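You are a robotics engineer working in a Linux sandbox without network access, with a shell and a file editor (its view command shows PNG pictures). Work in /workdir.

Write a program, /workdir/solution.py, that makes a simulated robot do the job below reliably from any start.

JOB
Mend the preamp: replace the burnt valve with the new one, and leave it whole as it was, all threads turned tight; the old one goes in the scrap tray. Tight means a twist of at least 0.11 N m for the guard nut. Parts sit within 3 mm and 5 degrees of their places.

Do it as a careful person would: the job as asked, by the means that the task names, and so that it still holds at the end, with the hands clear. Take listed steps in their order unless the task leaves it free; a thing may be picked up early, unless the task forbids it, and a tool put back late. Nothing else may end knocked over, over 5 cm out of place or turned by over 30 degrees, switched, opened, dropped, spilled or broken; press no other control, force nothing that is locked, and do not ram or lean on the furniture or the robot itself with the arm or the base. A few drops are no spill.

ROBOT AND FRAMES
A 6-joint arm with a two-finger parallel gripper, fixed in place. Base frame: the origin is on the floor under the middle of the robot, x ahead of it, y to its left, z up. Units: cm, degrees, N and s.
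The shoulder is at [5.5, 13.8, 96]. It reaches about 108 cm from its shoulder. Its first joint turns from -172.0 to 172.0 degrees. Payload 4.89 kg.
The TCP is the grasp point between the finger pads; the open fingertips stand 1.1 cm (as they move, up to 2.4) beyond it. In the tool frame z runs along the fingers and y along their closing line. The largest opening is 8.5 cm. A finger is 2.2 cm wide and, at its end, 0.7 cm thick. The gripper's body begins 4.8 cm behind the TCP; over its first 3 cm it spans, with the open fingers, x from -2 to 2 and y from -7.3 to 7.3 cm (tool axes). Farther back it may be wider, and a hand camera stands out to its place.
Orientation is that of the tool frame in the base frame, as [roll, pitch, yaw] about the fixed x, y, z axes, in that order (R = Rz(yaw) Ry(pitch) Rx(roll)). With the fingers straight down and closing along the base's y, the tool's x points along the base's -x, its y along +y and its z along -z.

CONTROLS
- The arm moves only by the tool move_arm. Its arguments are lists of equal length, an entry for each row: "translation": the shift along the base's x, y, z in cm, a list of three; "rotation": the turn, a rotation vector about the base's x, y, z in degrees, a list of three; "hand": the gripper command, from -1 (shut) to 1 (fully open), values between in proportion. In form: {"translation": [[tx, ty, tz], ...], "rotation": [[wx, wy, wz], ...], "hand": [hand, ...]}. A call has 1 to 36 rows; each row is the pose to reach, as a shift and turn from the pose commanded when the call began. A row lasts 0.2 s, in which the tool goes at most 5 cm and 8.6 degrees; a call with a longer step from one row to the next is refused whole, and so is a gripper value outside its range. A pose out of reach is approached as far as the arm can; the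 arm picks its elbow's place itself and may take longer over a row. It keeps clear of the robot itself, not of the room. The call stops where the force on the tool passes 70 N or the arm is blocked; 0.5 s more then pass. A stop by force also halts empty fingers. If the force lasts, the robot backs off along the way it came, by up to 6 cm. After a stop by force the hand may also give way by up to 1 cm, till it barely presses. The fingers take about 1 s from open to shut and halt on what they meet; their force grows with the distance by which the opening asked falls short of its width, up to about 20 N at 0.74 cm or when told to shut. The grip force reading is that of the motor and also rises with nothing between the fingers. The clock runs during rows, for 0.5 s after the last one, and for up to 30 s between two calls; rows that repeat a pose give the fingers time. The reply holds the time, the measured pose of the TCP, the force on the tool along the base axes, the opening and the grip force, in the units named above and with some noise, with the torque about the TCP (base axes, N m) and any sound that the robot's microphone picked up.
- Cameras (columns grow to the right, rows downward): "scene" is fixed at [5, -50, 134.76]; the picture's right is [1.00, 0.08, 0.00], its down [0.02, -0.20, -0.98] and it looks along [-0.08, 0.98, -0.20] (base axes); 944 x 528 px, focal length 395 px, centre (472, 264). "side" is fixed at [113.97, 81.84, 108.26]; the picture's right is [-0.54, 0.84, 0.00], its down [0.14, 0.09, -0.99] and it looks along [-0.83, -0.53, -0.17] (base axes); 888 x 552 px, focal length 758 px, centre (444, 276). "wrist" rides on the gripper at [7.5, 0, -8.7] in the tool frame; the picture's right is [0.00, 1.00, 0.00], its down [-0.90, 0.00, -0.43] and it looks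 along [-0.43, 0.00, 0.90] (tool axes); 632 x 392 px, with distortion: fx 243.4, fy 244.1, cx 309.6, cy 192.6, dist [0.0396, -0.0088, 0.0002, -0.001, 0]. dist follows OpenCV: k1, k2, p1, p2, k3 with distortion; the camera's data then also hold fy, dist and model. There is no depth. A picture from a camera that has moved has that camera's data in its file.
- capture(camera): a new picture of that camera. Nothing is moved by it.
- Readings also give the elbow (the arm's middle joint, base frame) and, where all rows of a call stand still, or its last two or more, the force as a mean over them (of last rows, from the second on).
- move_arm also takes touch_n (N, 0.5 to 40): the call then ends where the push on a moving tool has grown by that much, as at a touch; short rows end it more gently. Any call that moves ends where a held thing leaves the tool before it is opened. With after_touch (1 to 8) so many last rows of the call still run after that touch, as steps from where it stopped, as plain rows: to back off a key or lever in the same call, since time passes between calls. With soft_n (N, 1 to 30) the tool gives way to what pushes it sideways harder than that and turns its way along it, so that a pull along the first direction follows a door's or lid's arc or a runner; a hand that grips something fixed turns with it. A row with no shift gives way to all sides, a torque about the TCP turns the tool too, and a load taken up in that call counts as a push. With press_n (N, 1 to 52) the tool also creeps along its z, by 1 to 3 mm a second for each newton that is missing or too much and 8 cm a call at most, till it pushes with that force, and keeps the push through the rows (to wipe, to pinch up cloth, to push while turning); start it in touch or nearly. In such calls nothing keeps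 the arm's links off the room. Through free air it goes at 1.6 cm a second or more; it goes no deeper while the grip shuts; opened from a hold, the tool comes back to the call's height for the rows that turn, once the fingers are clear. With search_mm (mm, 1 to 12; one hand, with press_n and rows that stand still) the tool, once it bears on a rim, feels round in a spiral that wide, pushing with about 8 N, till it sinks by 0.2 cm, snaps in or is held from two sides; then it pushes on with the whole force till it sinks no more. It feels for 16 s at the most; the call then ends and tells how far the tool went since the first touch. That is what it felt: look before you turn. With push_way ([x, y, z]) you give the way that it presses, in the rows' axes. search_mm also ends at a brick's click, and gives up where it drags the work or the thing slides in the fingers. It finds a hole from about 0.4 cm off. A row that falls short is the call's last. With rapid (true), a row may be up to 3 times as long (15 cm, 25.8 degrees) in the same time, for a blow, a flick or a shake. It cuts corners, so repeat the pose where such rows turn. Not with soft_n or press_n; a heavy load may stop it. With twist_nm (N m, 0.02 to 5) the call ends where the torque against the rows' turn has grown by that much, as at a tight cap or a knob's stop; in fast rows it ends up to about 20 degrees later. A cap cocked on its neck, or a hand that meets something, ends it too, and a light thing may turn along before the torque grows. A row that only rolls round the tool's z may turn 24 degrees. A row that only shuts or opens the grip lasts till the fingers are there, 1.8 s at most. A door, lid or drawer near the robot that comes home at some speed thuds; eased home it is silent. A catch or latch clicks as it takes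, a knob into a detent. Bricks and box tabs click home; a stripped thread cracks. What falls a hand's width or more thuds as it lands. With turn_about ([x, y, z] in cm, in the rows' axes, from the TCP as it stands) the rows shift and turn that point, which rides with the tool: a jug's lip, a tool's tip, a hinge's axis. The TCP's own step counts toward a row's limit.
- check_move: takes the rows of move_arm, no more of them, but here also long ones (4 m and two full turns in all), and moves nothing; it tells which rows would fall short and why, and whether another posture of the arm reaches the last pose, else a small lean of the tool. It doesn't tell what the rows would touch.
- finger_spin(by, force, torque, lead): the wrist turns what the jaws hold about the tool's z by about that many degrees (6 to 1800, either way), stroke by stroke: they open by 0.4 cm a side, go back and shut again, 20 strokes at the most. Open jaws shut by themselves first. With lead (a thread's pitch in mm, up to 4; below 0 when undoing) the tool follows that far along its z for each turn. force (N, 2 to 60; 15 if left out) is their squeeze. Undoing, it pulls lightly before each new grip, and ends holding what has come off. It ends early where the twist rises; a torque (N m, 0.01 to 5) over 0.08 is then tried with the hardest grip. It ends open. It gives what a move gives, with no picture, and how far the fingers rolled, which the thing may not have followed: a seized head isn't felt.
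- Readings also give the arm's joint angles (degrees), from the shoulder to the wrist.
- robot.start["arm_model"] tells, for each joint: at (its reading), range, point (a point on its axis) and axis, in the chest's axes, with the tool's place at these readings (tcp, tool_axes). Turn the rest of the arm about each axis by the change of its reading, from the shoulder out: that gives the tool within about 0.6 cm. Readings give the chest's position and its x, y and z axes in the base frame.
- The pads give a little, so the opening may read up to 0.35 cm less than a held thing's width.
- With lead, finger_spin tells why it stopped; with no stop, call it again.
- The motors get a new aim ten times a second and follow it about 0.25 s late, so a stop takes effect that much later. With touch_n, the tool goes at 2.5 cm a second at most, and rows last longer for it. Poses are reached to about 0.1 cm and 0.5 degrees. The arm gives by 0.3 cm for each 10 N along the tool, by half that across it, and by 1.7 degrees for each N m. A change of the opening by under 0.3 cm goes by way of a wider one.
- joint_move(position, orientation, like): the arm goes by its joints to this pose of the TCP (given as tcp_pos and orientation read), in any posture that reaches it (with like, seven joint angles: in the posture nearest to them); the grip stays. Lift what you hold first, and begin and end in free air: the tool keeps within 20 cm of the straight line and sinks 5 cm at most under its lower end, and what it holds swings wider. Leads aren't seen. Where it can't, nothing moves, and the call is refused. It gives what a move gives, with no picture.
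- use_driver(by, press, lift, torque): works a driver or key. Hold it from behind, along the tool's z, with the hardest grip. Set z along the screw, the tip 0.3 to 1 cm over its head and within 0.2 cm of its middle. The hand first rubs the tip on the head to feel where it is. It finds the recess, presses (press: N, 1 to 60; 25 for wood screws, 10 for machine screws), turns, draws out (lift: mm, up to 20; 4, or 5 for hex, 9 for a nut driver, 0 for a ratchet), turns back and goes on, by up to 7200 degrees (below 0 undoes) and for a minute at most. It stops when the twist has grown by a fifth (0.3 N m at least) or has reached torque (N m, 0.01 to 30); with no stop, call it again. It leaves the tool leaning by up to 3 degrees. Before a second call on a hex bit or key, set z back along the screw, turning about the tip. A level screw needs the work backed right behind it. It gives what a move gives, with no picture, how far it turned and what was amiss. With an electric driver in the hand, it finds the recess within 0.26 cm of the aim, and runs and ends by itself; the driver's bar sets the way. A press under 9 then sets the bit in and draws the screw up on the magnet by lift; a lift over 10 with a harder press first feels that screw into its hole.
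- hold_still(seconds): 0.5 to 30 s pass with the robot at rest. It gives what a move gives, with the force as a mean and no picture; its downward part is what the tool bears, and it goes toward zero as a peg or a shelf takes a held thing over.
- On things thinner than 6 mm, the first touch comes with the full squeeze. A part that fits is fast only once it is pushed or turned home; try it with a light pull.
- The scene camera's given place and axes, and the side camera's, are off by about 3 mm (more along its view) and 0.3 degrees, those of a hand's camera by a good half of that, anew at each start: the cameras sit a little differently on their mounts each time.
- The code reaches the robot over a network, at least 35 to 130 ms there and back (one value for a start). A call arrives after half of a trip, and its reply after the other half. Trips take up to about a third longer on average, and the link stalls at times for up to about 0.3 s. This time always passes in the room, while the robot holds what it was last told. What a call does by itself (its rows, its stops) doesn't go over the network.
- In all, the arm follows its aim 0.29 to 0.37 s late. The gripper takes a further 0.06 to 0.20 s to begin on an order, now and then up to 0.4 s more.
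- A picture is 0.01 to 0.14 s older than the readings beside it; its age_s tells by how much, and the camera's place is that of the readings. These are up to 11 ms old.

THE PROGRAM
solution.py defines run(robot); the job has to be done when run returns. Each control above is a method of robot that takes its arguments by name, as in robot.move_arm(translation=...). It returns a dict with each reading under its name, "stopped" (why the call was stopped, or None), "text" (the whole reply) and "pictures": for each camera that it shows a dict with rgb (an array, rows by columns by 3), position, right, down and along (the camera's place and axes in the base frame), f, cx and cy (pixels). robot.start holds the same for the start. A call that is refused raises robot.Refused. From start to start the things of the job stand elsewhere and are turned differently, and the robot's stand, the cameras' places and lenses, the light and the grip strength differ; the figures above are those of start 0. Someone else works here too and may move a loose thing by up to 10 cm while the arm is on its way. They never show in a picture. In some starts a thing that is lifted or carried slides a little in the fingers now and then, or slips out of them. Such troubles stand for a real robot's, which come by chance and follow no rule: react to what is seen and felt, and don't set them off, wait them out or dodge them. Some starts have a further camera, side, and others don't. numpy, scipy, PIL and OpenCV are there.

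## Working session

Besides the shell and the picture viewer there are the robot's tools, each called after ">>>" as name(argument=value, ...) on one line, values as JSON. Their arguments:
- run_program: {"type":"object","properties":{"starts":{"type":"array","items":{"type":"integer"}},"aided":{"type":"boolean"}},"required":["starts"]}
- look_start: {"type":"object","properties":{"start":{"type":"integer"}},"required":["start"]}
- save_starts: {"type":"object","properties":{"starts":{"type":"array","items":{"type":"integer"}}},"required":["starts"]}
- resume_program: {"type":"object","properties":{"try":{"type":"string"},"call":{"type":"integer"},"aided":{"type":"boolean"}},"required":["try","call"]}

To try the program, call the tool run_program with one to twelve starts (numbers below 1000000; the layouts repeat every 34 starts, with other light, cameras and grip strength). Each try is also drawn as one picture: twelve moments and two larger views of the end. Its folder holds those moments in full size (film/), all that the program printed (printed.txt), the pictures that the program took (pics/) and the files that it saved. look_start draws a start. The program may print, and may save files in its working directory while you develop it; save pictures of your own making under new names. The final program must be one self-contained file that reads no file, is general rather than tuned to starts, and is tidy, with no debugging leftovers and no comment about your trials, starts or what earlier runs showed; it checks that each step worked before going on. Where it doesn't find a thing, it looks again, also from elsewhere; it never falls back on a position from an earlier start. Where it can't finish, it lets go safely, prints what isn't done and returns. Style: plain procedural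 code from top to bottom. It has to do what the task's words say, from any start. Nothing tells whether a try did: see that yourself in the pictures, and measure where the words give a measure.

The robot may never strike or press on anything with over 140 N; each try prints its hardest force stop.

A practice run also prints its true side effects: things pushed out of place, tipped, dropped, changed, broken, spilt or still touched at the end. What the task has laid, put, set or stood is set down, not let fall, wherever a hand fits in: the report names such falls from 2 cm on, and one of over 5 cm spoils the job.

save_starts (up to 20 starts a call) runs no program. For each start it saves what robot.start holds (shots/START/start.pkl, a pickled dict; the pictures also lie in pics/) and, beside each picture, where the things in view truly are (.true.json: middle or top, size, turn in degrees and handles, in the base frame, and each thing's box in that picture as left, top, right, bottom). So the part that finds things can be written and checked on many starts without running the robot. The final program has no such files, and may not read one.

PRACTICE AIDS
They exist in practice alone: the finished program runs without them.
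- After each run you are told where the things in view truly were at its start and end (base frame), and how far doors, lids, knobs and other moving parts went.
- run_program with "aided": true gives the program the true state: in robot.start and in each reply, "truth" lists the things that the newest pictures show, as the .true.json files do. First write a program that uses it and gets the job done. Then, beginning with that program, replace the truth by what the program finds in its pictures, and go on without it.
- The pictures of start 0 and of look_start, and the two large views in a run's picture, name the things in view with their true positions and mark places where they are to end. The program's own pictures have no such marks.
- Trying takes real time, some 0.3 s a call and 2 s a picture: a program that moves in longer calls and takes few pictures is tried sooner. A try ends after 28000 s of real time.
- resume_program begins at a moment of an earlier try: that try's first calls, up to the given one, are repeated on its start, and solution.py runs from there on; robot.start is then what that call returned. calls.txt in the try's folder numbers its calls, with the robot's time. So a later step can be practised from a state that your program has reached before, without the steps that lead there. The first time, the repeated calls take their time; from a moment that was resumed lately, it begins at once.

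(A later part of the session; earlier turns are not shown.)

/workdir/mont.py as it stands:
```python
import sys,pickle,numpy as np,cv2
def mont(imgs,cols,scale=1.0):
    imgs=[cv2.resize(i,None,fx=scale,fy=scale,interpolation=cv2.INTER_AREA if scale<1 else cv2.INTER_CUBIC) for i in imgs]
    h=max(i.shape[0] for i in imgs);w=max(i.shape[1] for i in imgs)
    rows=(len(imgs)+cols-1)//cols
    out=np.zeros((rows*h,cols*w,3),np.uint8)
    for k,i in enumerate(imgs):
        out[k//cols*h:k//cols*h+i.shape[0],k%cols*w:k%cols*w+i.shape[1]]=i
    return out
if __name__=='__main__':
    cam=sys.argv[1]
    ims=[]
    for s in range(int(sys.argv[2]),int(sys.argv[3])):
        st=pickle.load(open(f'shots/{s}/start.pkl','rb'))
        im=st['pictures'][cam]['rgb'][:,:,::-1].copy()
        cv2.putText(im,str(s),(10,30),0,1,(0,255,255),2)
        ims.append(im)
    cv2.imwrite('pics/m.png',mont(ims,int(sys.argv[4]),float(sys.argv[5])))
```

View /workdir/pics/m_wrist.png

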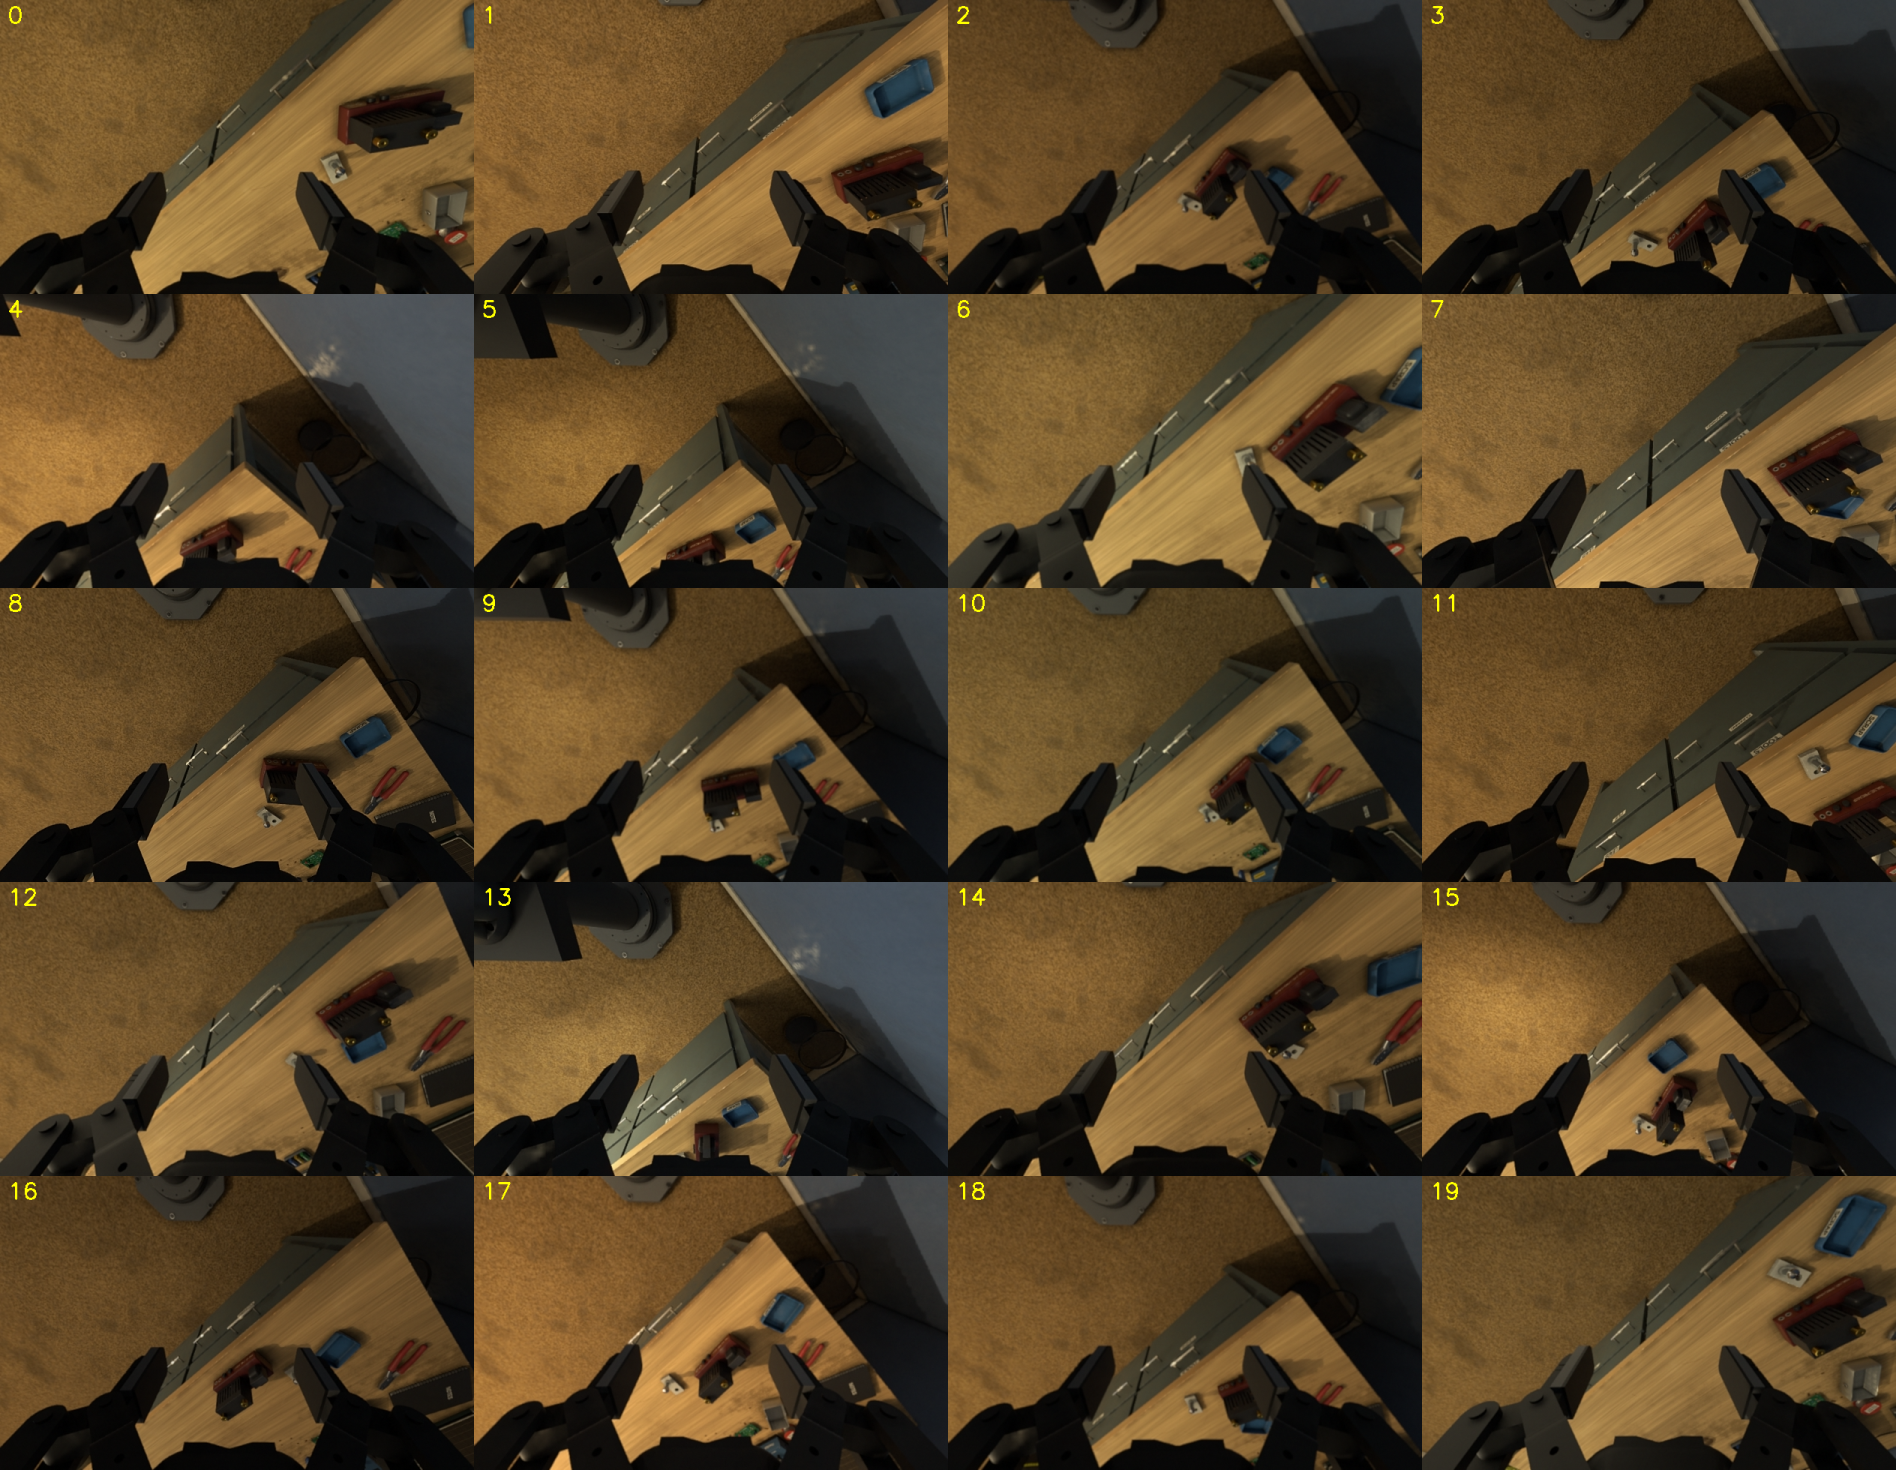

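View /workdir/pics/m_side.png

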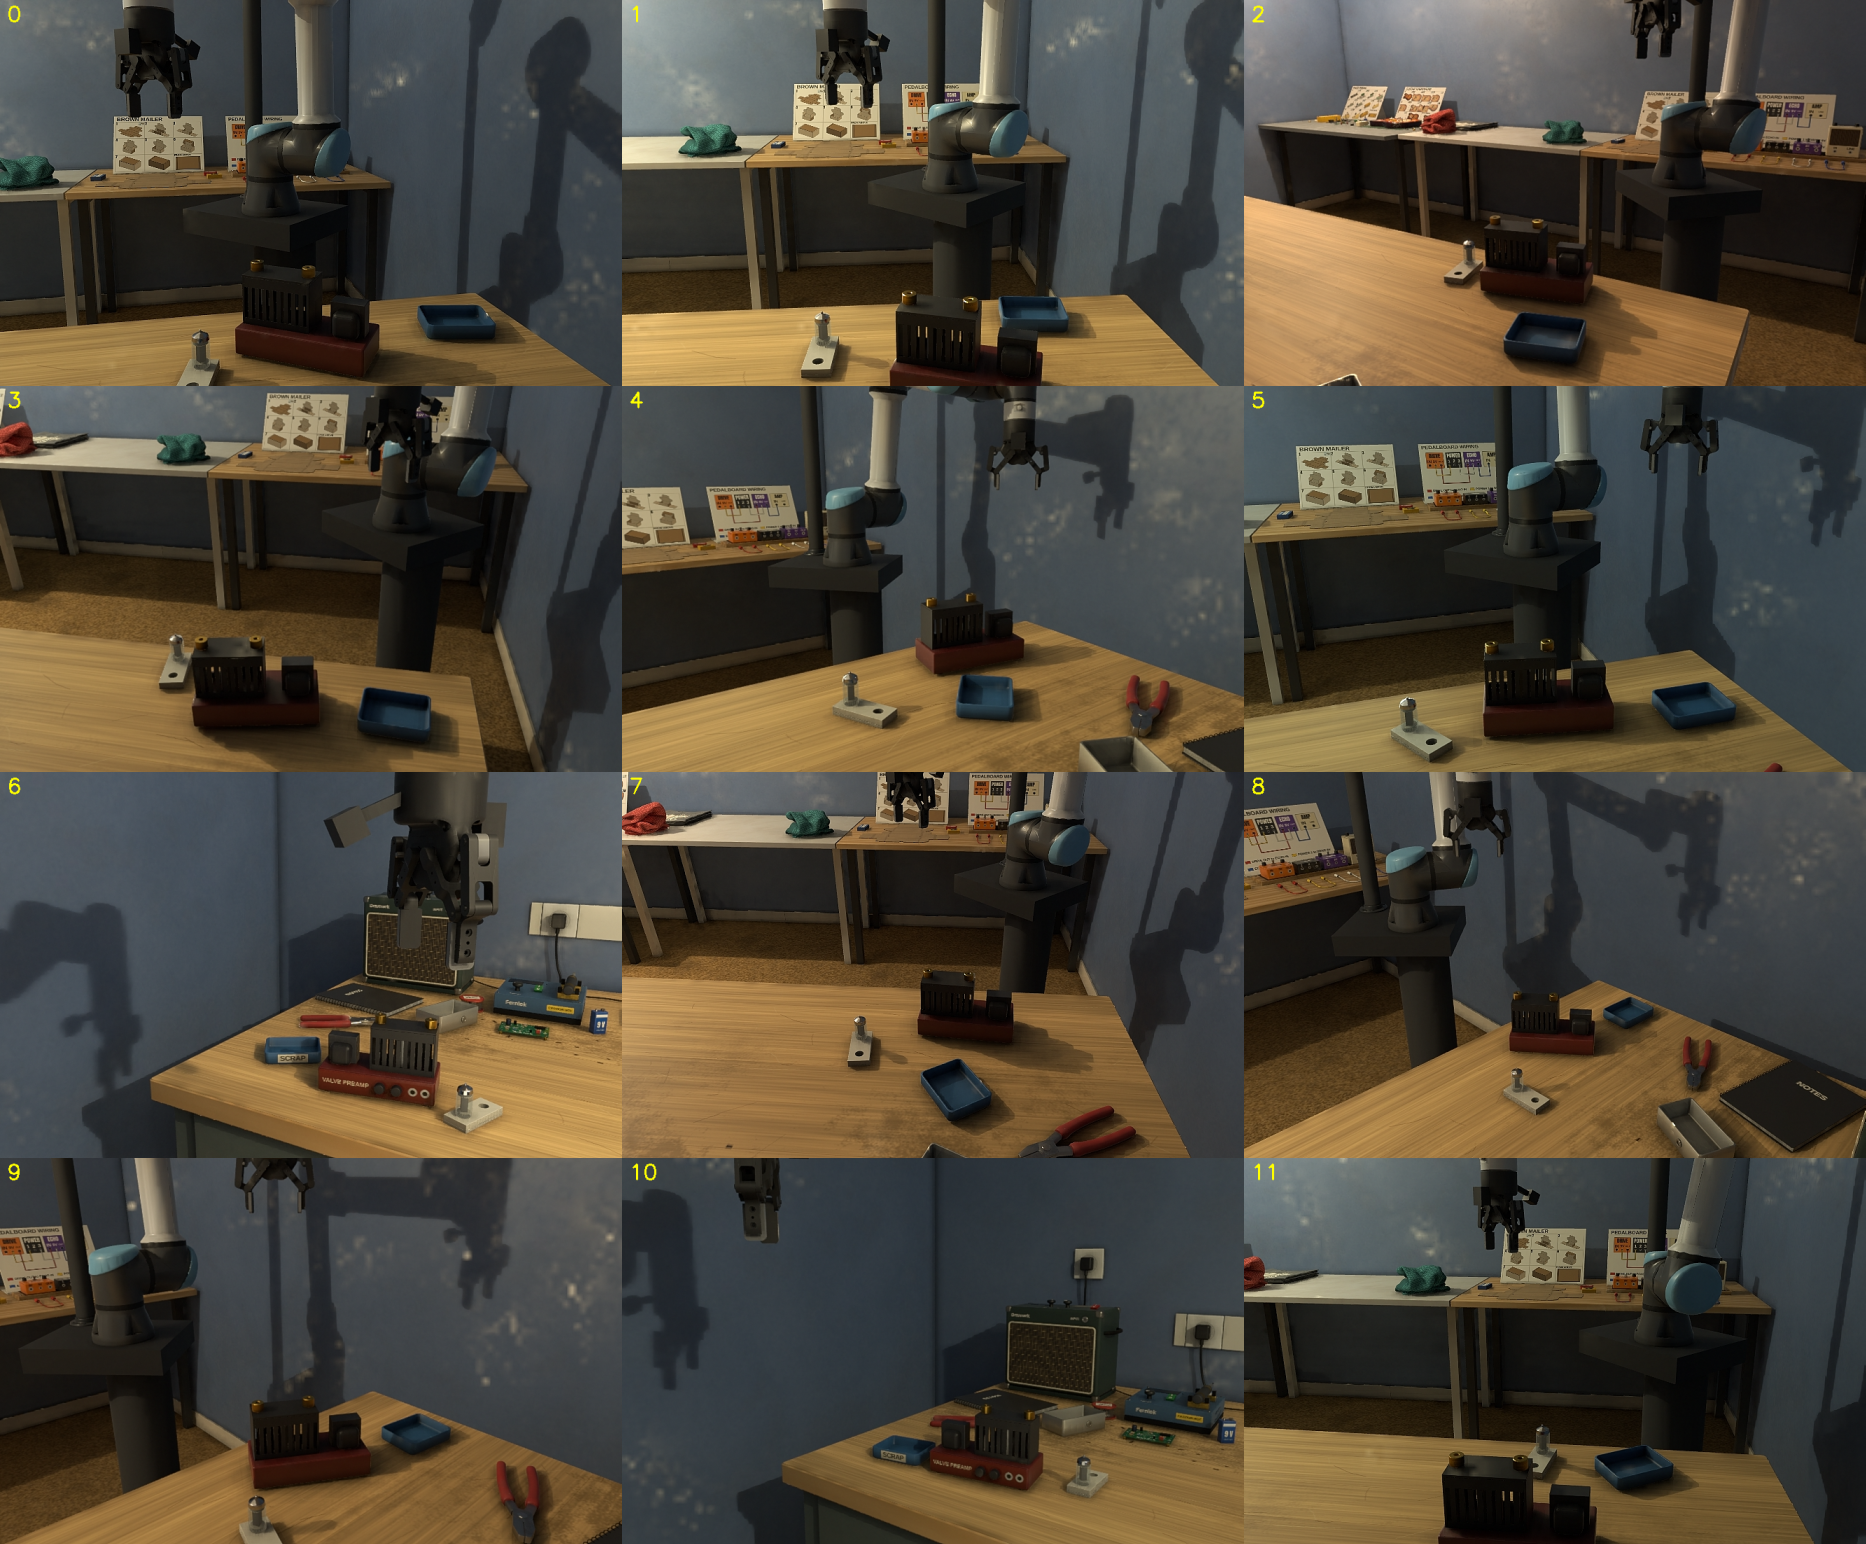

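View /workdir/pics/m.png

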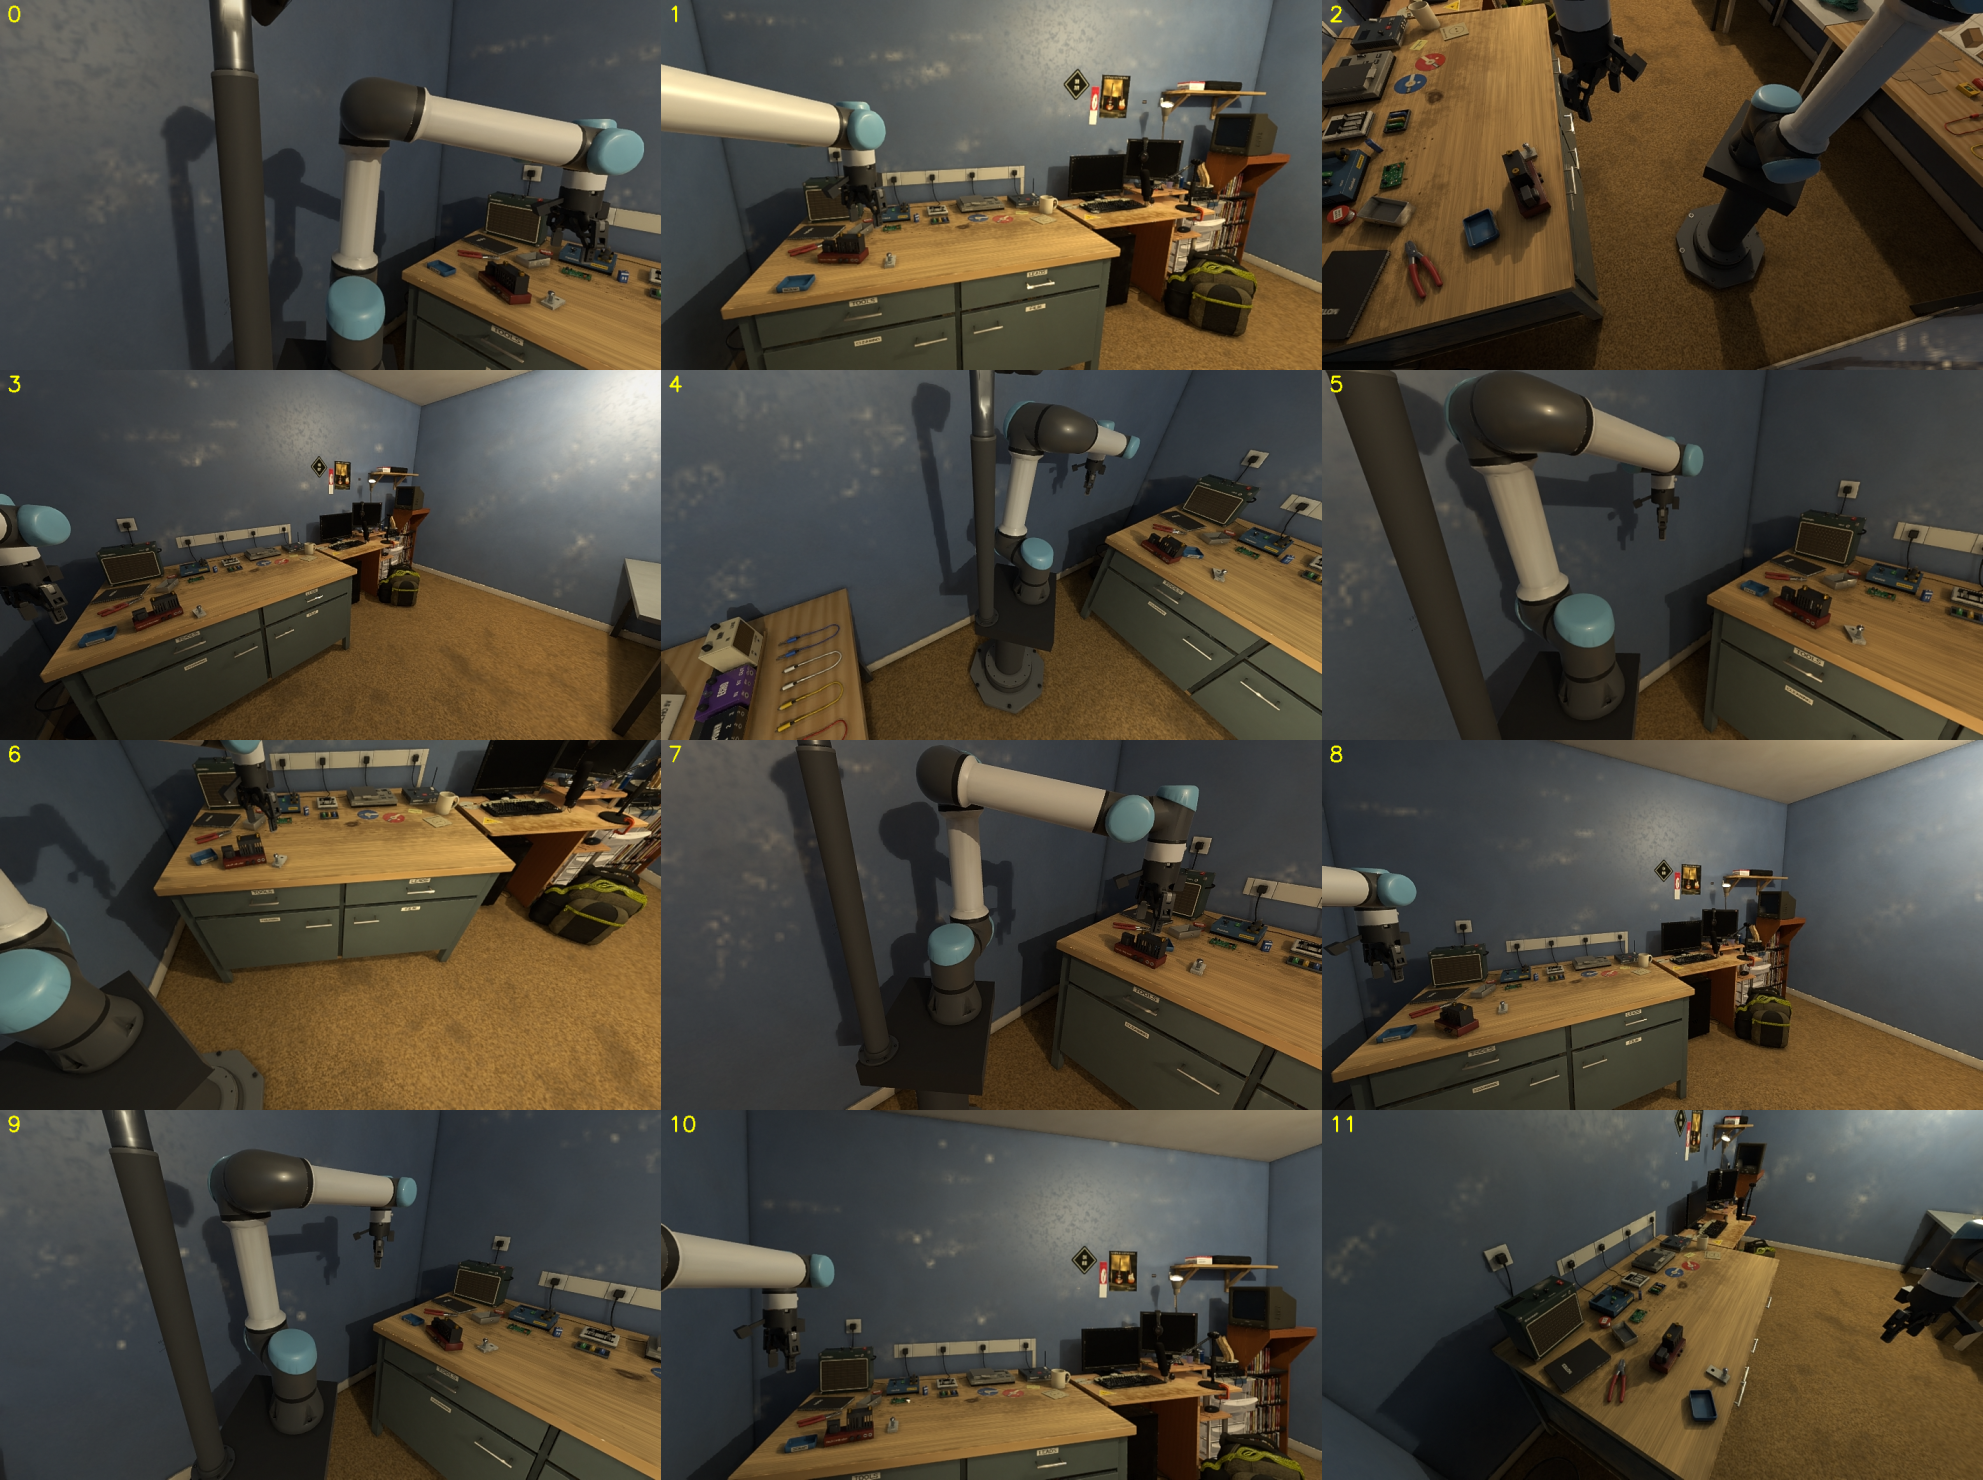

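```bash
cd /workdir; mkdir -p dev; cat > dev/base.py <<'E'
import numpy as np, cv2, pickle
from scipy.spatial.transform import Rotation as Rot

S = {}
def Rdown(yaw, lean=0.0):
    return Rot.from_euler('z', yaw, degrees=True).as_matrix() @ np.diag([-1., 1, -1]) @ Rot.from_euler('y', lean, degrees=True).as_matrix()
def Rof(r): return Rot.from_euler('xyz', r['orientation'], degrees=True).as_matrix()
def init(robot):
    S.update(robot=robot, r=robot.start, p=np.array(robot.start['tcp_pos'], float), R=Rof(robot.start), hand=1.0, n=0)
def show(tag, r):
    print('##', tag, r['text'].replace('\n', ' | '))
def sync(r):
    S['r'] = r; S['p'] = np.array(r['tcp_pos'], float); S['R'] = Rof(r)
def go(p=None, R=None, hand=None, step=4.0, ang=8.0, extra=0, tag='go', **kw):
    p = S['p'] if p is None else np.array(p, float)
    R = S['R'] if R is None else R
    hand = S['hand'] if hand is None else hand
    d = p - S['p']; w = Rot.from_matrix(R @ S['R'].T).as_rotvec(degrees=True)
    n = int(max(1, np.ceil(np.linalg.norm(d) / step), np.ceil(np.linalg.norm(w) / ang)))
    if n + extra > 36:
        go(S['p'] + d / 2, Rot.from_rotvec(w / 2, degrees=True).as_matrix() @ S['R'], hand, step, ang, 0, tag, **kw)
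        return go(p, R, hand, step, ang, extra, tag, **kw)
    f = [min(1, (i + 1) / n) for i in range(n + extra)]
    r = S['robot'].move_arm(translation=[(d * a).tolist() for a in f], rotation=[(w * a).tolist() for a in f], hand=[float(hand)] * len(f), **kw)
    S['hand'] = hand; S['r'] = r
    if r['stopped'] or kw: sync(r)
    else: S['p'] = p; S['R'] = R
    show(tag, r)
    return r
def snap(name, cam='wrist'):
    r = S['robot'].capture(camera=cam)
    pic = r['pictures'][cam]
    pickle.dump(dict(pic=pic, truth=r.get('truth'), r={k: v for k, v in S['r'].items() if k != 'pictures'}), open(f'{name}.pkl', 'wb'))
    return r
def things(r, name): return [t for t in r['truth'] if t['name'] == name] 
def hand_for(w): return float(np.clip(w / 8.5 * 2 - 1, -1, 1))
E
cat > dev/e1.py <<'E'
def run(robot):
    init(robot)
    print(robot.start['truth'])
    print([m for m in dir(robot) if not m.startswith('_')])
    g=np.array([61.2,43.4,86.5]); yaw=-79+90
    r=go([65,42,112],Rdown(35)); print(r.keys(), r['pictures'].keys())
    r=snap('a0'); print(r.keys(), r['text'])
    go(g+[0,0,10],Rdown(yaw)); snap('a1')
    go(g+[0,0,4],Rdown(yaw)); snap('a2')
    go([61.9,39.8,90.5],Rdown(yaw)); snap('a3')
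    go([71.9,39.1,95],Rdown(yaw+20)); snap('a4')
    go([71.9,39.1,93],Rdown(yaw+20+90)); snap('a5')
    go([71.9,39.1,85],Rdown(yaw+20+90)); snap('a6')
    go([71.9,39.1,95],Rdown(yaw+20+90))
    go([50,41,90],Rdown(yaw,-30)); snap('a7')
    snap('a8','side')
E
cat dev/base.py dev/e1.py > solution.py
```

```text
(no output)
```

>>> run_program(starts=[0], aided=true)

```text
start 0: the program ran to its end; ended at 18 s after 18 calls; force stops 0; side effects: none; picture: runs/003_start0/film.png
truly, at the start (base frame, cm): valve preamp middle [60.1, 46.7, 81.6], turned -79.0 degrees; valve shield middle [61.2, 43.4, 82.8], turned -79.0 degrees; valve guard middle [61.2, 43.4, 83.2], turned -79.0 degrees; new valve middle [71.9, 39.1, 79.2], turned -59.0 degrees; guard nut middle [60.5, 46.9, 87.1], turned -79.0 degrees; guard nut middle [61.9, 39.8, 87.1], turned -79.0 degrees; scrap top [42.7, 60.4, 76.4], turned -56.0 degrees; valve holder middle [73.8, 40.3, 76.6], turned -59.0 degrees
truly, at the end (base frame, cm): valve preamp middle [60.1, 46.7, 81.6], turned -79.0 degrees; valve shield middle [61.2, 43.4, 82.8], turned -79.0 degrees; valve guard middle [61.2, 43.4, 83.2], turned -79.0 degrees; new valve middle [71.9, 39.1, 79.2], turned -59.0 degrees; guard nut middle [60.5, 46.9, 87.1], turned -79.0 degrees; guard nut middle [61.9, 39.8, 87.1], turned -79.0 degrees; scrap top [42.7, 60.4, 76.4], turned -56.0 degrees; scrap tray middle [42.7, 60.4, 77.1], turned -56.0 degrees; valve holder middle [73.8, 40.3, 76.6], turned -59.0 degrees; tool drawer middle [66.8, 43.5, 62.3], slid to 0.0 (shut 0.0, open 32.0); pliers middle [63.5, 74.2, 76.8], turned -17.0 degrees
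truly, parts that move: tool drawer slides from 0 (shut) to 320 (open) mm: 0 at the start, 0 to 0 on the way, 0 at the end
-0.4, 0.4] | torque: [0.05, 0.04, 0.01] | opening: 8.56 | grasp_force: 0.0 | joint angles: [24.2, 31.6, 0.0, 85.0, 116.5, 89.9, 12.9] | elbow: [25.88, 9.71, 132.29] | joints allow a turn about the tool's z of: [160.0, -180.0] | chest position: [0.01, 0.01, 95.99] | chest axes: [[1.0, 0.0, 0.0], [0.0, 1.0, 0.0], [0.0, 0.0, 1.0]]
## go t: 8.0 | tcp_pos: [71.79, 38.98, 94.94] | orientation: [180.0, -0.2, -149.0] | force: [-1.1, -0.2, -0.3] | torque: [-0.02, 0.01, 0.01] | opening: 8.56 | grasp_force: 0.1 | joint angles: [20.6, 40.0, 0.0, 63.8, 103.6, 90.1, -10.5] | elbow: [31.44, 9.8, 128.61] | joints allow a turn about the tool's z of: [180.0, -160.0] | chest position: [0.01, 0.01, 95.99] | chest axes: [[1.0, -0.0001, 0.0], [0.0001, 1.0, 0.0], [0.0, 0.0, 1.0]]
## go t: 11.3 | tcp_pos: [71.91, 39.06, 92.97] | orientation: [179.9, -0.1, -59.1] | force: [-0.3, -0.5, 0.3] | torque: [-0.03, 0.01, 0.01] | opening: 8.56 | grasp_force: 0.1 | joint angles: [20.6, 40.9, 0.0, 65.4, 106.2, 90.1, -100.3] | elbow: [31.71, 10.5, 128.02] | joints allow a turn about the tool's z of: [270.0, -70.0] | chest position: [0.01, 0.01, 95.99] | chest axes: [[1.0, 0.0, 0.0], [0.0, 1.0, 0.0], [0.0, 0.0, 1.0]]
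## go t: 12.5 | tcp_pos: [71.93, 39.26, 84.81] | orientation: [179.9, -0.1, -59.2] | force: [0.7, 0.5, -0.6] | torque: [-0.02, -0.03, 0.01] | opening: 8.56 | grasp_force: 0.1 | joint angles: [20.8, 45.3, 0.0, 70.3, 115.5, 90.2, -100.0] | elbow: [33.7, 11.56, 125.88] | joints allow a turn about the tool's z of: [270.0, -70.0] | chest position: [0.01, 0.01, 95.99] | chest axes: [[1.0, 0.0, -0.0001], [0.0, 1.0, 0.0], [0.0001, 0.0, 1.0]]
## go t: 14.0 | tcp_pos: [71.84, 39.17, 94.82] | orientation: [-180.0, -0.2, -59.2] | force: [-0.2, 0.2, 0.5] | torque: [0.01, 0.0, 0.03] | opening: 8.56 | grasp_force: 0.1 | joint angles: [20.7, 40.1, 0.0, 63.9, 104.1, 90.2, -100.1] | elbow: [31.14, 10.31, 128.33] | joints allow a turn about the tool's z of: [270.0, -70.0] | chest position: [0.01, 0.01, 95.99] | chest axes: [[1.0, 0.0, 0.0], [0.0, 1.0, 0.0], [0.0, 0.0, 1.0]]
## go t: 17.8 | tcp_pos: [49.89, 40.96, 90.02] | orientation: [180.0, 30.2, -168.8] | force: [0.2, -0.3, -0.5] | torque: [0.0, -0.02, -0.04] | opening: 8.56 | grasp_force: 0.0 | joint angles: [34.9, 19.3, 0.0, 120.3, 167.7, 101.7, 20.8] | elbow: [17.01, 8.52, 136.09] | joints allow a turn about the tool's z of: [150.0, -190.0] | chest position: [-0.0, 0.01, 95.99] | chest axes: [[1.0, 0.0, 0.0], [0.0, 1.0, 0.0], [0.0, 0.0, 1.0]]
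```

```bash
cd /workdir; ls runs/003_start0 runs/003_start0/pics; head -c 3500 runs/003_start0/printed.txt; cat runs/003_start0/calls.txt; cat > v.py <<'E'
import sys,pickle,cv2,numpy as np
from mont import mont
# v.py run cols scale crop(x0,y0,x1,y1|-) names
run=sys.argv[1];cols=int(sys.argv[2]);sc=float(sys.argv[3]);crop=sys.argv[4]
ims=[]
import os
G=float(os.environ.get('G',1))
for n in sys.argv[5:]:
    d=pickle.load(open(f'{run}/{n}.pkl','rb'))
    im=d['pic']['rgb'][:,:,::-1].copy()
    im=(255*(im/255.)**G).astype(np.uint8)
    if crop!='-':
        x0,y0,x1,y1=map(int,crop.split(','));im=im[y0:y1,x0:x1].copy()
    im=cv2.resize(im,None,fx=sc,fy=sc,interpolation=cv2.INTER_CUBIC)
    cv2.putText(im,n,(5,20),0,.7,(0,255,255),2)
    ims.append(im)
cv2.imwrite('pics/v.png',mont(ims,cols))
E
G=0.7 python3 v.py runs/003_start0 3 1 - a0 a1 a2 a3 a4 a5 a6 a7
```

```text
runs/003_start0:
a0.pkl
a1.pkl
a2.pkl
a3.pkl
a4.pkl
a5.pkl
a6.pkl
a7.pkl
a8.pkl
calls.txt
film
film.png
pics
printed.txt
solution.py

runs/003_start0/pics:
000_scene.json
000_scene.png
000_side.json
000_side.png
000_wrist.json
000_wrist.png
002_wrist.json
002_wrist.png
004_wrist.json
004_wrist.png
007_wrist.json
007_wrist.png
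009_wrist.json
009_wrist.png
011_wrist.json
011_wrist.png
014_wrist.json
014_wrist.png
016_wrist.json
016_wrist.png
020_wrist.json
020_wrist.png
021_side.json
021_side.png
[{'name': 'valve preamp', 'centre': [60.1, 46.7, 81.6], 'size': [17.0, 8.8, 11.3], 'yaw': -79.0, 'tilt': 0, 'foot_top_z': [76.0, 87.3]}, {'name': 'valve shield', 'centre': [61.2, 43.4, 82.8], 'size': [2.9, 2.9, 5.8], 'yaw': -79.0, 'tilt': 0, 'foot_top_z': [79.9, 85.7]}, {'name': 'valve guard', 'centre': [61.2, 43.4, 83.2], 'size': [9.2, 4.8, 6.6], 'yaw': -79.0, 'tilt': 0, 'foot_top_z': [79.9, 86.5]}, {'name': 'new valve', 'centre': [71.9, 39.1, 79.2], 'size': [2.1, 2.1, 5.2], 'yaw': -59.0, 'tilt': 0, 'foot_top_z': [76.6, 81.8]}, {'name': 'guard nut', 'centre': [60.5, 46.9, 87.1], 'size': [1.7, 1.7, 1.2], 'yaw': -79.0, 'tilt': 0, 'foot_top_z': [86.5, 87.7]}, {'name': 'guard nut', 'centre': [61.9, 39.8, 87.1], 'size': [1.7, 1.7, 1.2], 'yaw': -79.0, 'tilt': 0, 'foot_top_z': [86.5, 87.7]}, {'name': 'scrap', 'top': [42.7, 60.4, 76.4], 'size': [8.9, 6.9], 'yaw': -56.0}, {'name': 'valve holder', 'centre': [73.8, 40.3, 76.6], 'size': [3.6, 8.0, 1.2], 'yaw': -59.0, 'tilt': 0, 'foot_top_z': [76.0, 77.2]}]
['Refused', 'start']
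## go t: 2.4 | tcp_pos: [65.02, 42.06, 111.9] | orientation: [-180.0, -0.1, -145.0] | force: [0.6, -0.6, -0.4] | torque: [-0.03, 0.0, 0.0] | opening: 8.56 | grasp_force: 0.0 | joint angles: [24.8, 31.6, 0.0, 52.7, 84.2, 90.0, -10.2] | elbow: [26.18, 9.99, 131.95] | joints allow a turn about the tool's z of: [180.0, -160.0] | chest position: [0.01, 0.02, 95.99] | chest axes: [[1.0, 0.0001, 0.0], [-0.0001, 1.0, 0.0], [0.0, 0.0, 1.0]]
dict_keys(['stopped', 'text', 't', 'tcp_pos', 'orientation', 'force', 'torque', 'opening', 'grasp_force', 'joint angles', 'elbow', "joints allow a turn about the tool's z of", 'chest position', 'chest axes', 'truth', 'pictures']) dict_keys([])
dict_keys(['stopped', 'text', 'taken', 'truth', 'pictures']) taken
## go t: 4.2 | tcp_pos: [61.29, 43.53, 96.46] | orientation: [-179.9, -0.1, -168.9] | force: [-0.2, 0.4, 0.0] | torque: [0.03, -0.01, 0.01] | opening: 8.56 | grasp_force: 0.1 | joint angles: [27.2, 30.8, 0.0, 76.8, 107.5, 90.1, 16.1] | elbow: [24.87, 10.55, 132.52] | joints allow a turn about the tool's z of: [150.0, -190.0] | chest position: [0.01, 0.01, 95.99] | chest axes: [[1.0, 0.0, 0.0], [0.0, 1.0, 0.0], [0.0, 0.0, 1.0]]
## go t: 5.5 | tcp_pos: [61.2, 43.38, 90.46] | orientation: [-179.9, -0.1, -168.8] | force: [0.4, 0.1, 0.0] | torque: [0.01, -0.01, 0.01] | opening: 8.56 | grasp_force: 0.1 | joint angles: [27.2, 33.6, 0.0, 81.7, 115.1, 90.0, 16.0] | elbow: [26.91, 11.42, 131.32] | joints allow a turn about the tool's z of: [150.0, -190.0] | chest position: [0.01, 0.01, 95.99] | chest axes: [[1.0, 0.0, 0.0], [0.0, 1.0, 0.0], [0.0, 0.0, 1.0]]
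## go t: 6.6 | tcp_pos: [61.93, 39.79, 90.49] | orientation: [180.0, 0.0, -168.8] | force: [-0.2, -0.4, 0.4] | torque: [0.05, 0.04, 0.01] | opening: 8.56 | grasp_force: 0.0 | joint angles: [24.2, 31.6, 0.0, 85.0, 116.5, 89.9, 12.9] | elbow: [25.88, 9.71, 132.29] | joints allow a turn about the tool's z of: [160.0, -180.0] | chest position: [0.01, 0.01, 95.99] | chest axes: [[1.0, 0.0, 0.0], [0.0, 1.0, 0.0], [0.0, 0.0, 1.0]]
## go t: 8.0 | tcp_pos: [71.79, 38.98, 94.94] | orientation: [180.0, -0.2, -149.0] | force: [-1.1, -0.2, -0.3] | torque: [-0.02, 0.01, 0.01] | opening: 8.56 | grasp_force: 0.1 | joint angles: [20.6, 40.0, 0.0, 63.8, 103.6, 90.1, -10.5] | elbow: [31.44, 9.8, 128.61] | joints allow a turn about the tool's z of: [180.0, -160.0] | chest position: [0.01, 0.01, 95.99] | chest axes: [[1.0, -0.0001, 0.0], [0.0001, 1.0, 0.0], [0.0, 0.0, 11 2.4 s move_arm
2 2.5 s capture
3 4.2 s move_arm
4 4.3 s capture
5 5.5 s move_arm
6 5.6 s capture
7 6.6 s move_arm
8 6.7 s capture
9 8.0 s move_arm
10 8.1 s capture
11 11.3 s move_arm
12 11.4 s capture
13 12.5 s move_arm
14 12.6 s capture
15 14.0 s move_arm
16 17.8 s move_arm
17 17.8 s capture
18 18.0 s capture
```

View /workdir/pics/v.png

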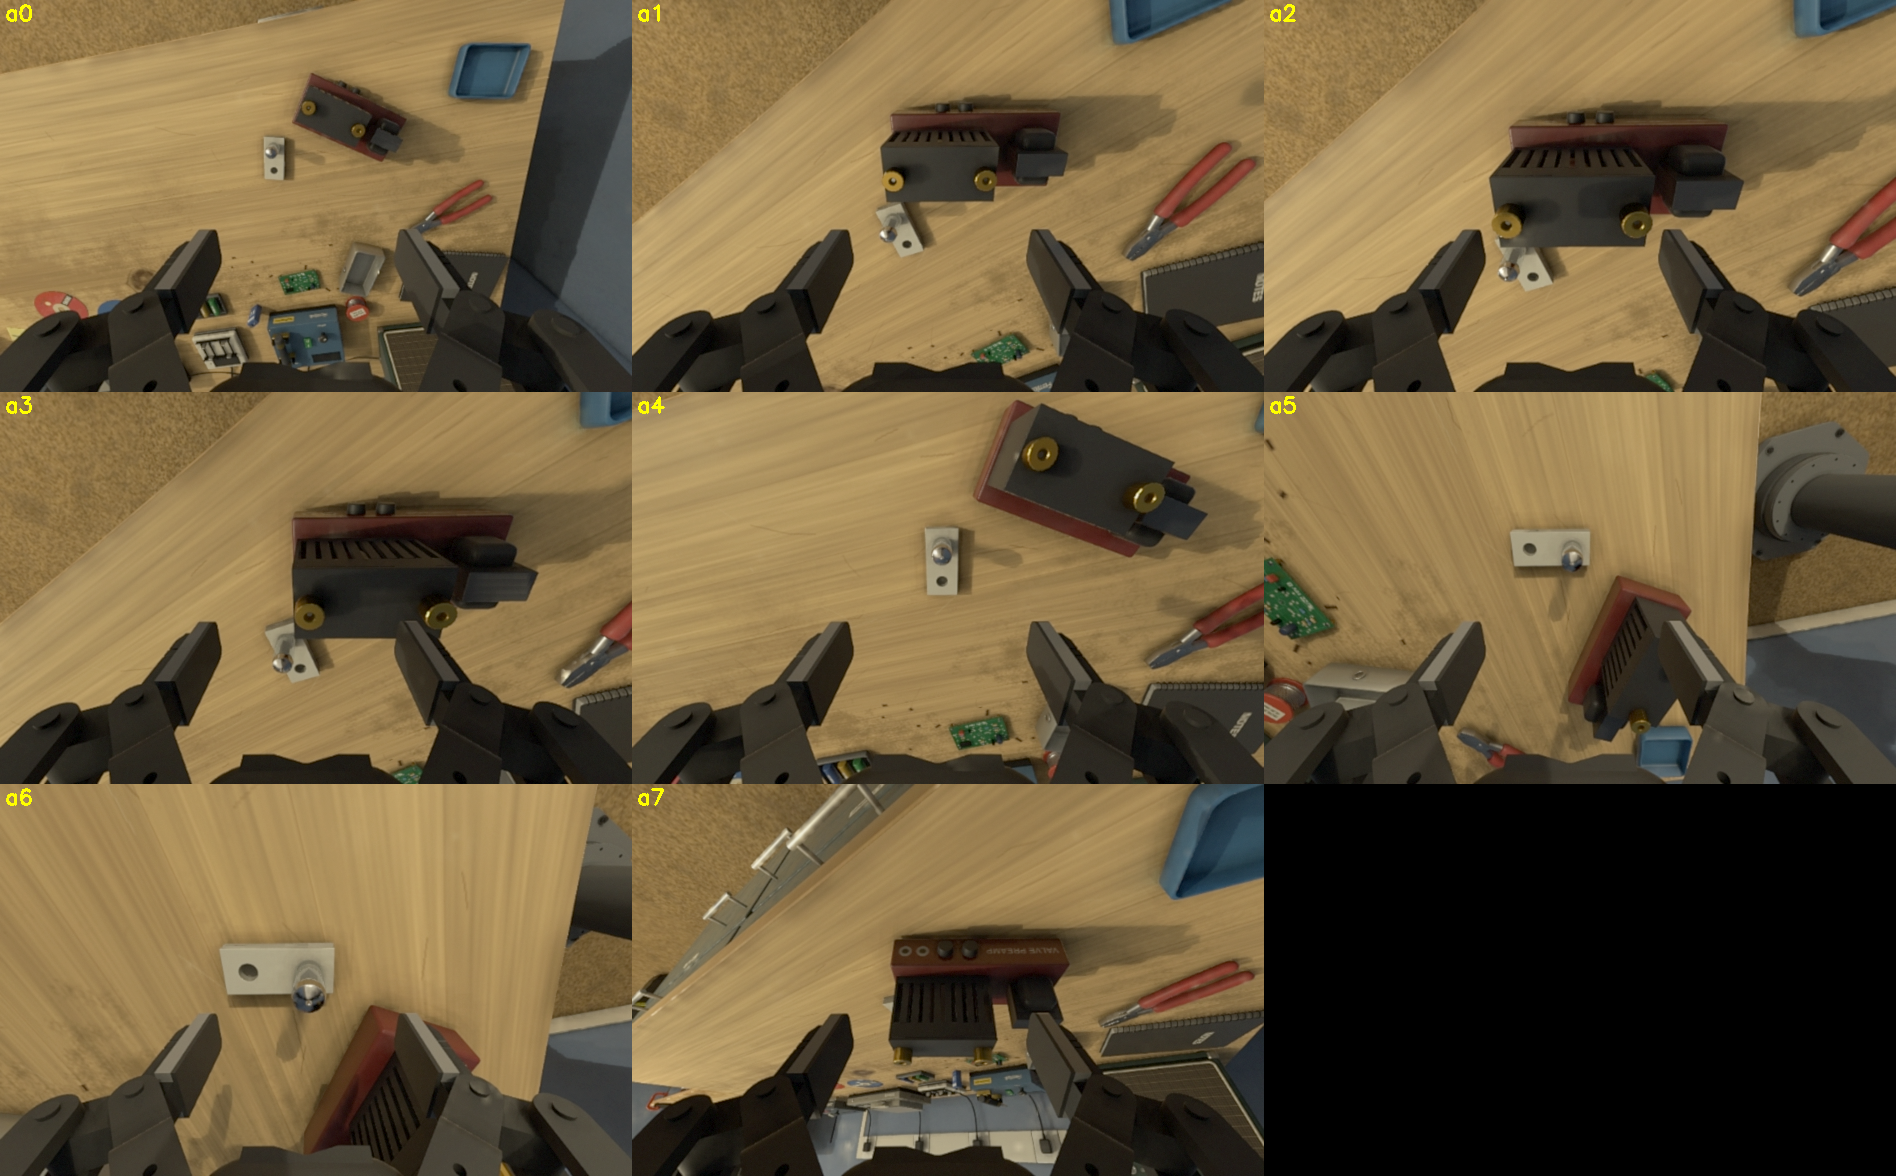

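```bash
cd /workdir; cat >> dev/base.py <<'E'
def show(tag, r):
    t=r['text']
    keep=[l for l in t.split('\n') if not l.startswith(('chest','elbow','joint'))]
    print('##', tag, ' | '.join(keep))
def spin(**kw):
    r = S['robot'].finger_spin(**kw); sync(r); show('spin '+str(kw), r); 
    print('   keys', {k:v for k,v in r.items() if k not in ('text','truth','pictures','tcp_pos','orientation','force','torque','elbow','joint angles','chest position','chest axes')})
    S['hand']=hand_for(r['opening']); return r
def tr(r,*names):
    for t in r['truth']:
        if not names or t['name'] in names: print('     T',t['name'],t.get('centre'),t.get('yaw'),t.get('tilt'),t.get('size'),t.get('foot_top_z'))
E
cat > dev/e2.py <<'E'
def run(robot):
    init(robot)
    yaw=-79+90
    go([75,25,100],Rdown(yaw))
    for w in (8.5,5.5,3.0,2.0,0):
        go([75,25,80],hand=hand_for(w),extra=4)
        go([75,25,76],touch_n=2,step=0.2,tag=f'touch {w}')
        r=robot.hold_still(seconds=0.5); show('hold',r)
        go([75,25,80])
    go([75,25,95],hand=hand_for(3))
    go([61.9,39.8,95]); snap('b0')
    go([61.9,39.8,89.1],extra=2); r=snap('b1')
    for k in range(4):
        r=spin(by=-360,force=20,lead=-0.8)
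        r=snap(f'c{k}'); tr(r,'guard nut')
E
cat dev/base.py dev/e2.py > solution.py
```

```text
(no output)
```

>>> run_program(starts=[0], aided=true)

```text
start 0: the program ran to its end; ended at 195 s after 34 calls; force stops 0; side effects: none; picture: runs/004_start0/film.png
truly, at the start (base frame, cm): valve preamp middle [60.1, 46.7, 81.6], turned -79.0 degrees; valve shield middle [61.2, 43.4, 82.8], turned -79.0 degrees; valve guard middle [61.2, 43.4, 83.2], turned -79.0 degrees; new valve middle [71.9, 39.1, 79.2], turned -59.0 degrees; guard nut middle [60.5, 46.9, 87.1], turned -79.0 degrees; guard nut middle [61.9, 39.8, 87.1], turned -79.0 degrees; scrap top [42.7, 60.4, 76.4], turned -56.0 degrees; valve holder middle [73.8, 40.3, 76.6], turned -59.0 degrees
truly, at the end (base frame, cm): valve preamp middle [60.1, 46.7, 81.6], turned -79.0 degrees; valve shield middle [61.2, 43.4, 82.8], turned -79.0 degrees; valve guard middle [61.2, 43.4, 83.2], turned -79.0 degrees; new valve middle [71.9, 39.1, 79.2], turned -59.0 degrees; guard nut middle [60.5, 46.9, 87.1], turned -78.0 degrees; guard nut middle [61.9, 39.8, 87.4], turned -82.0 degrees; scrap top [42.7, 60.4, 76.4], turned -56.0 degrees; valve holder middle [73.8, 40.3, 76.6], turned -59.0 degrees; tool drawer middle [66.8, 43.5, 62.3], slid to 0.0 (shut 0.0, open 32.0); scrap tray middle [42.7, 60.4, 77.1], turned -56.0 degrees; pliers middle [63.5, 74.2, 76.8], turned -17.0 degrees; open pedal shell middle [84.5, 69.7, 77.8], turned -69.0 degrees; pedal circuit board middle [96.5, 61.2, 77.0], turned -41.0 degrees
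truly, parts that move: tool drawer slides from 0 (shut) to 320 (open) mm: 0 at the start, 0 to 0 on the way, 0 at the end
entation: [-179.9, -0.1, -168.9] | force: [-0.3, 0.1, 0.4] | mean force: [0.03, 0.5, -0.36] | torque: [-0.02, -0.01, -0.03] | opening: 2.98 | grasp_force: 0.1
## spin {'by': -360, 'force': 20, 'lead': -0.8} t: 81.2 | tcp_pos: [61.9, 39.86, 89.13] | orientation: [-179.7, 0.0, -169.1] | force: [0.3, 0.3, -0.4] | mean force: [0.05, 0.02, 0.08] | torque: [-0.02, 0.01, 0.0] | opening: 2.57 | grasp_force: 0.1 | fingers rolled: -360.0 | strokes: 4
   keys {'stopped': None, 't': 81.2, 'mean force': [0.05, 0.02, 0.08], 'opening': 2.57, 'grasp_force': 0.1, 'fingers rolled': -360.0, 'strokes': 4}
     T guard nut [60.5, 46.9, 87.1] -79.0 0 [1.7, 1.7, 1.2] [86.5, 87.7]
     T guard nut [61.9, 39.8, 87.2] -79.0 0 [1.7, 1.7, 1.2] [86.6, 87.8]
## spin {'by': -360, 'force': 20, 'lead': -0.8} t: 119.1 | tcp_pos: [61.89, 39.87, 89.21] | orientation: [-179.2, 0.0, -169.3] | force: [-0.3, -0.1, -0.3] | mean force: [-0.16, -0.12, -0.17] | torque: [0.02, 0.01, 0.04] | opening: 2.57 | grasp_force: 0.2 | fingers rolled: -360.0 | strokes: 4
   keys {'stopped': None, 't': 119.1, 'mean force': [-0.16, -0.12, -0.17], 'opening': 2.57, 'grasp_force': 0.2, 'fingers rolled': -360.0, 'strokes': 4}
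     T guard nut [60.5, 46.9, 87.1] -79.0 0 [1.7, 1.7, 1.2] [86.5, 87.7]
     T guard nut [61.9, 39.8, 87.3] -79.0 0 [1.7, 1.7, 1.2] [86.7, 87.9]
## spin {'by': -360, 'force': 20, 'lead': -0.8} t: 156.8 | tcp_pos: [61.94, 39.87, 89.25] | orientation: [-179.3, -0.1, -169.5] | force: [0.3, -0.2, 0.2] | mean force: [-0.05, 0.14, 0.07] | torque: [0.0, 0.02, -0.02] | opening: 2.57 | grasp_force: 0.1 | fingers rolled: -360.0 | strokes: 4
   keys {'stopped': None, 't': 156.8, 'mean force': [-0.05, 0.14, 0.07], 'opening': 2.57, 'grasp_force': 0.1, 'fingers rolled': -360.0, 'strokes': 4}
     T guard nut [60.5, 46.9, 87.1] -78.0 0 [1.7, 1.7, 1.2] [86.5, 87.7]
     T guard nut [61.9, 39.8, 87.3] -81.0 0 [1.7, 1.7, 1.2] [86.7, 87.9]
## spin {'by': -360, 'force': 20, 'lead': -0.8} t: 194.8 | tcp_pos: [61.94, 39.85, 89.33] | orientation: [-179.5, 0.0, -169.4] | force: [-0.2, 0.1, 0.7] | mean force: [0.07, -0.15, 0.06] | torque: [0.01, 0.02, 0.0] | opening: 2.57 | grasp_force: 0.1 | fingers rolled: -360.0 | strokes: 4
   keys {'stopped': None, 't': 194.8, 'mean force': [0.07, -0.15, 0.06], 'opening': 2.57, 'grasp_force': 0.1, 'fingers rolled': -360.0, 'strokes': 4}
     T guard nut [60.5, 46.9, 87.1] -78.0 0 [1.7, 1.7, 1.2] [86.5, 87.7]
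     T guard nut [61.9, 39.8, 87.4] -82.0 0 [1.7, 1.7, 1.2] [86.8, 88.0]
```

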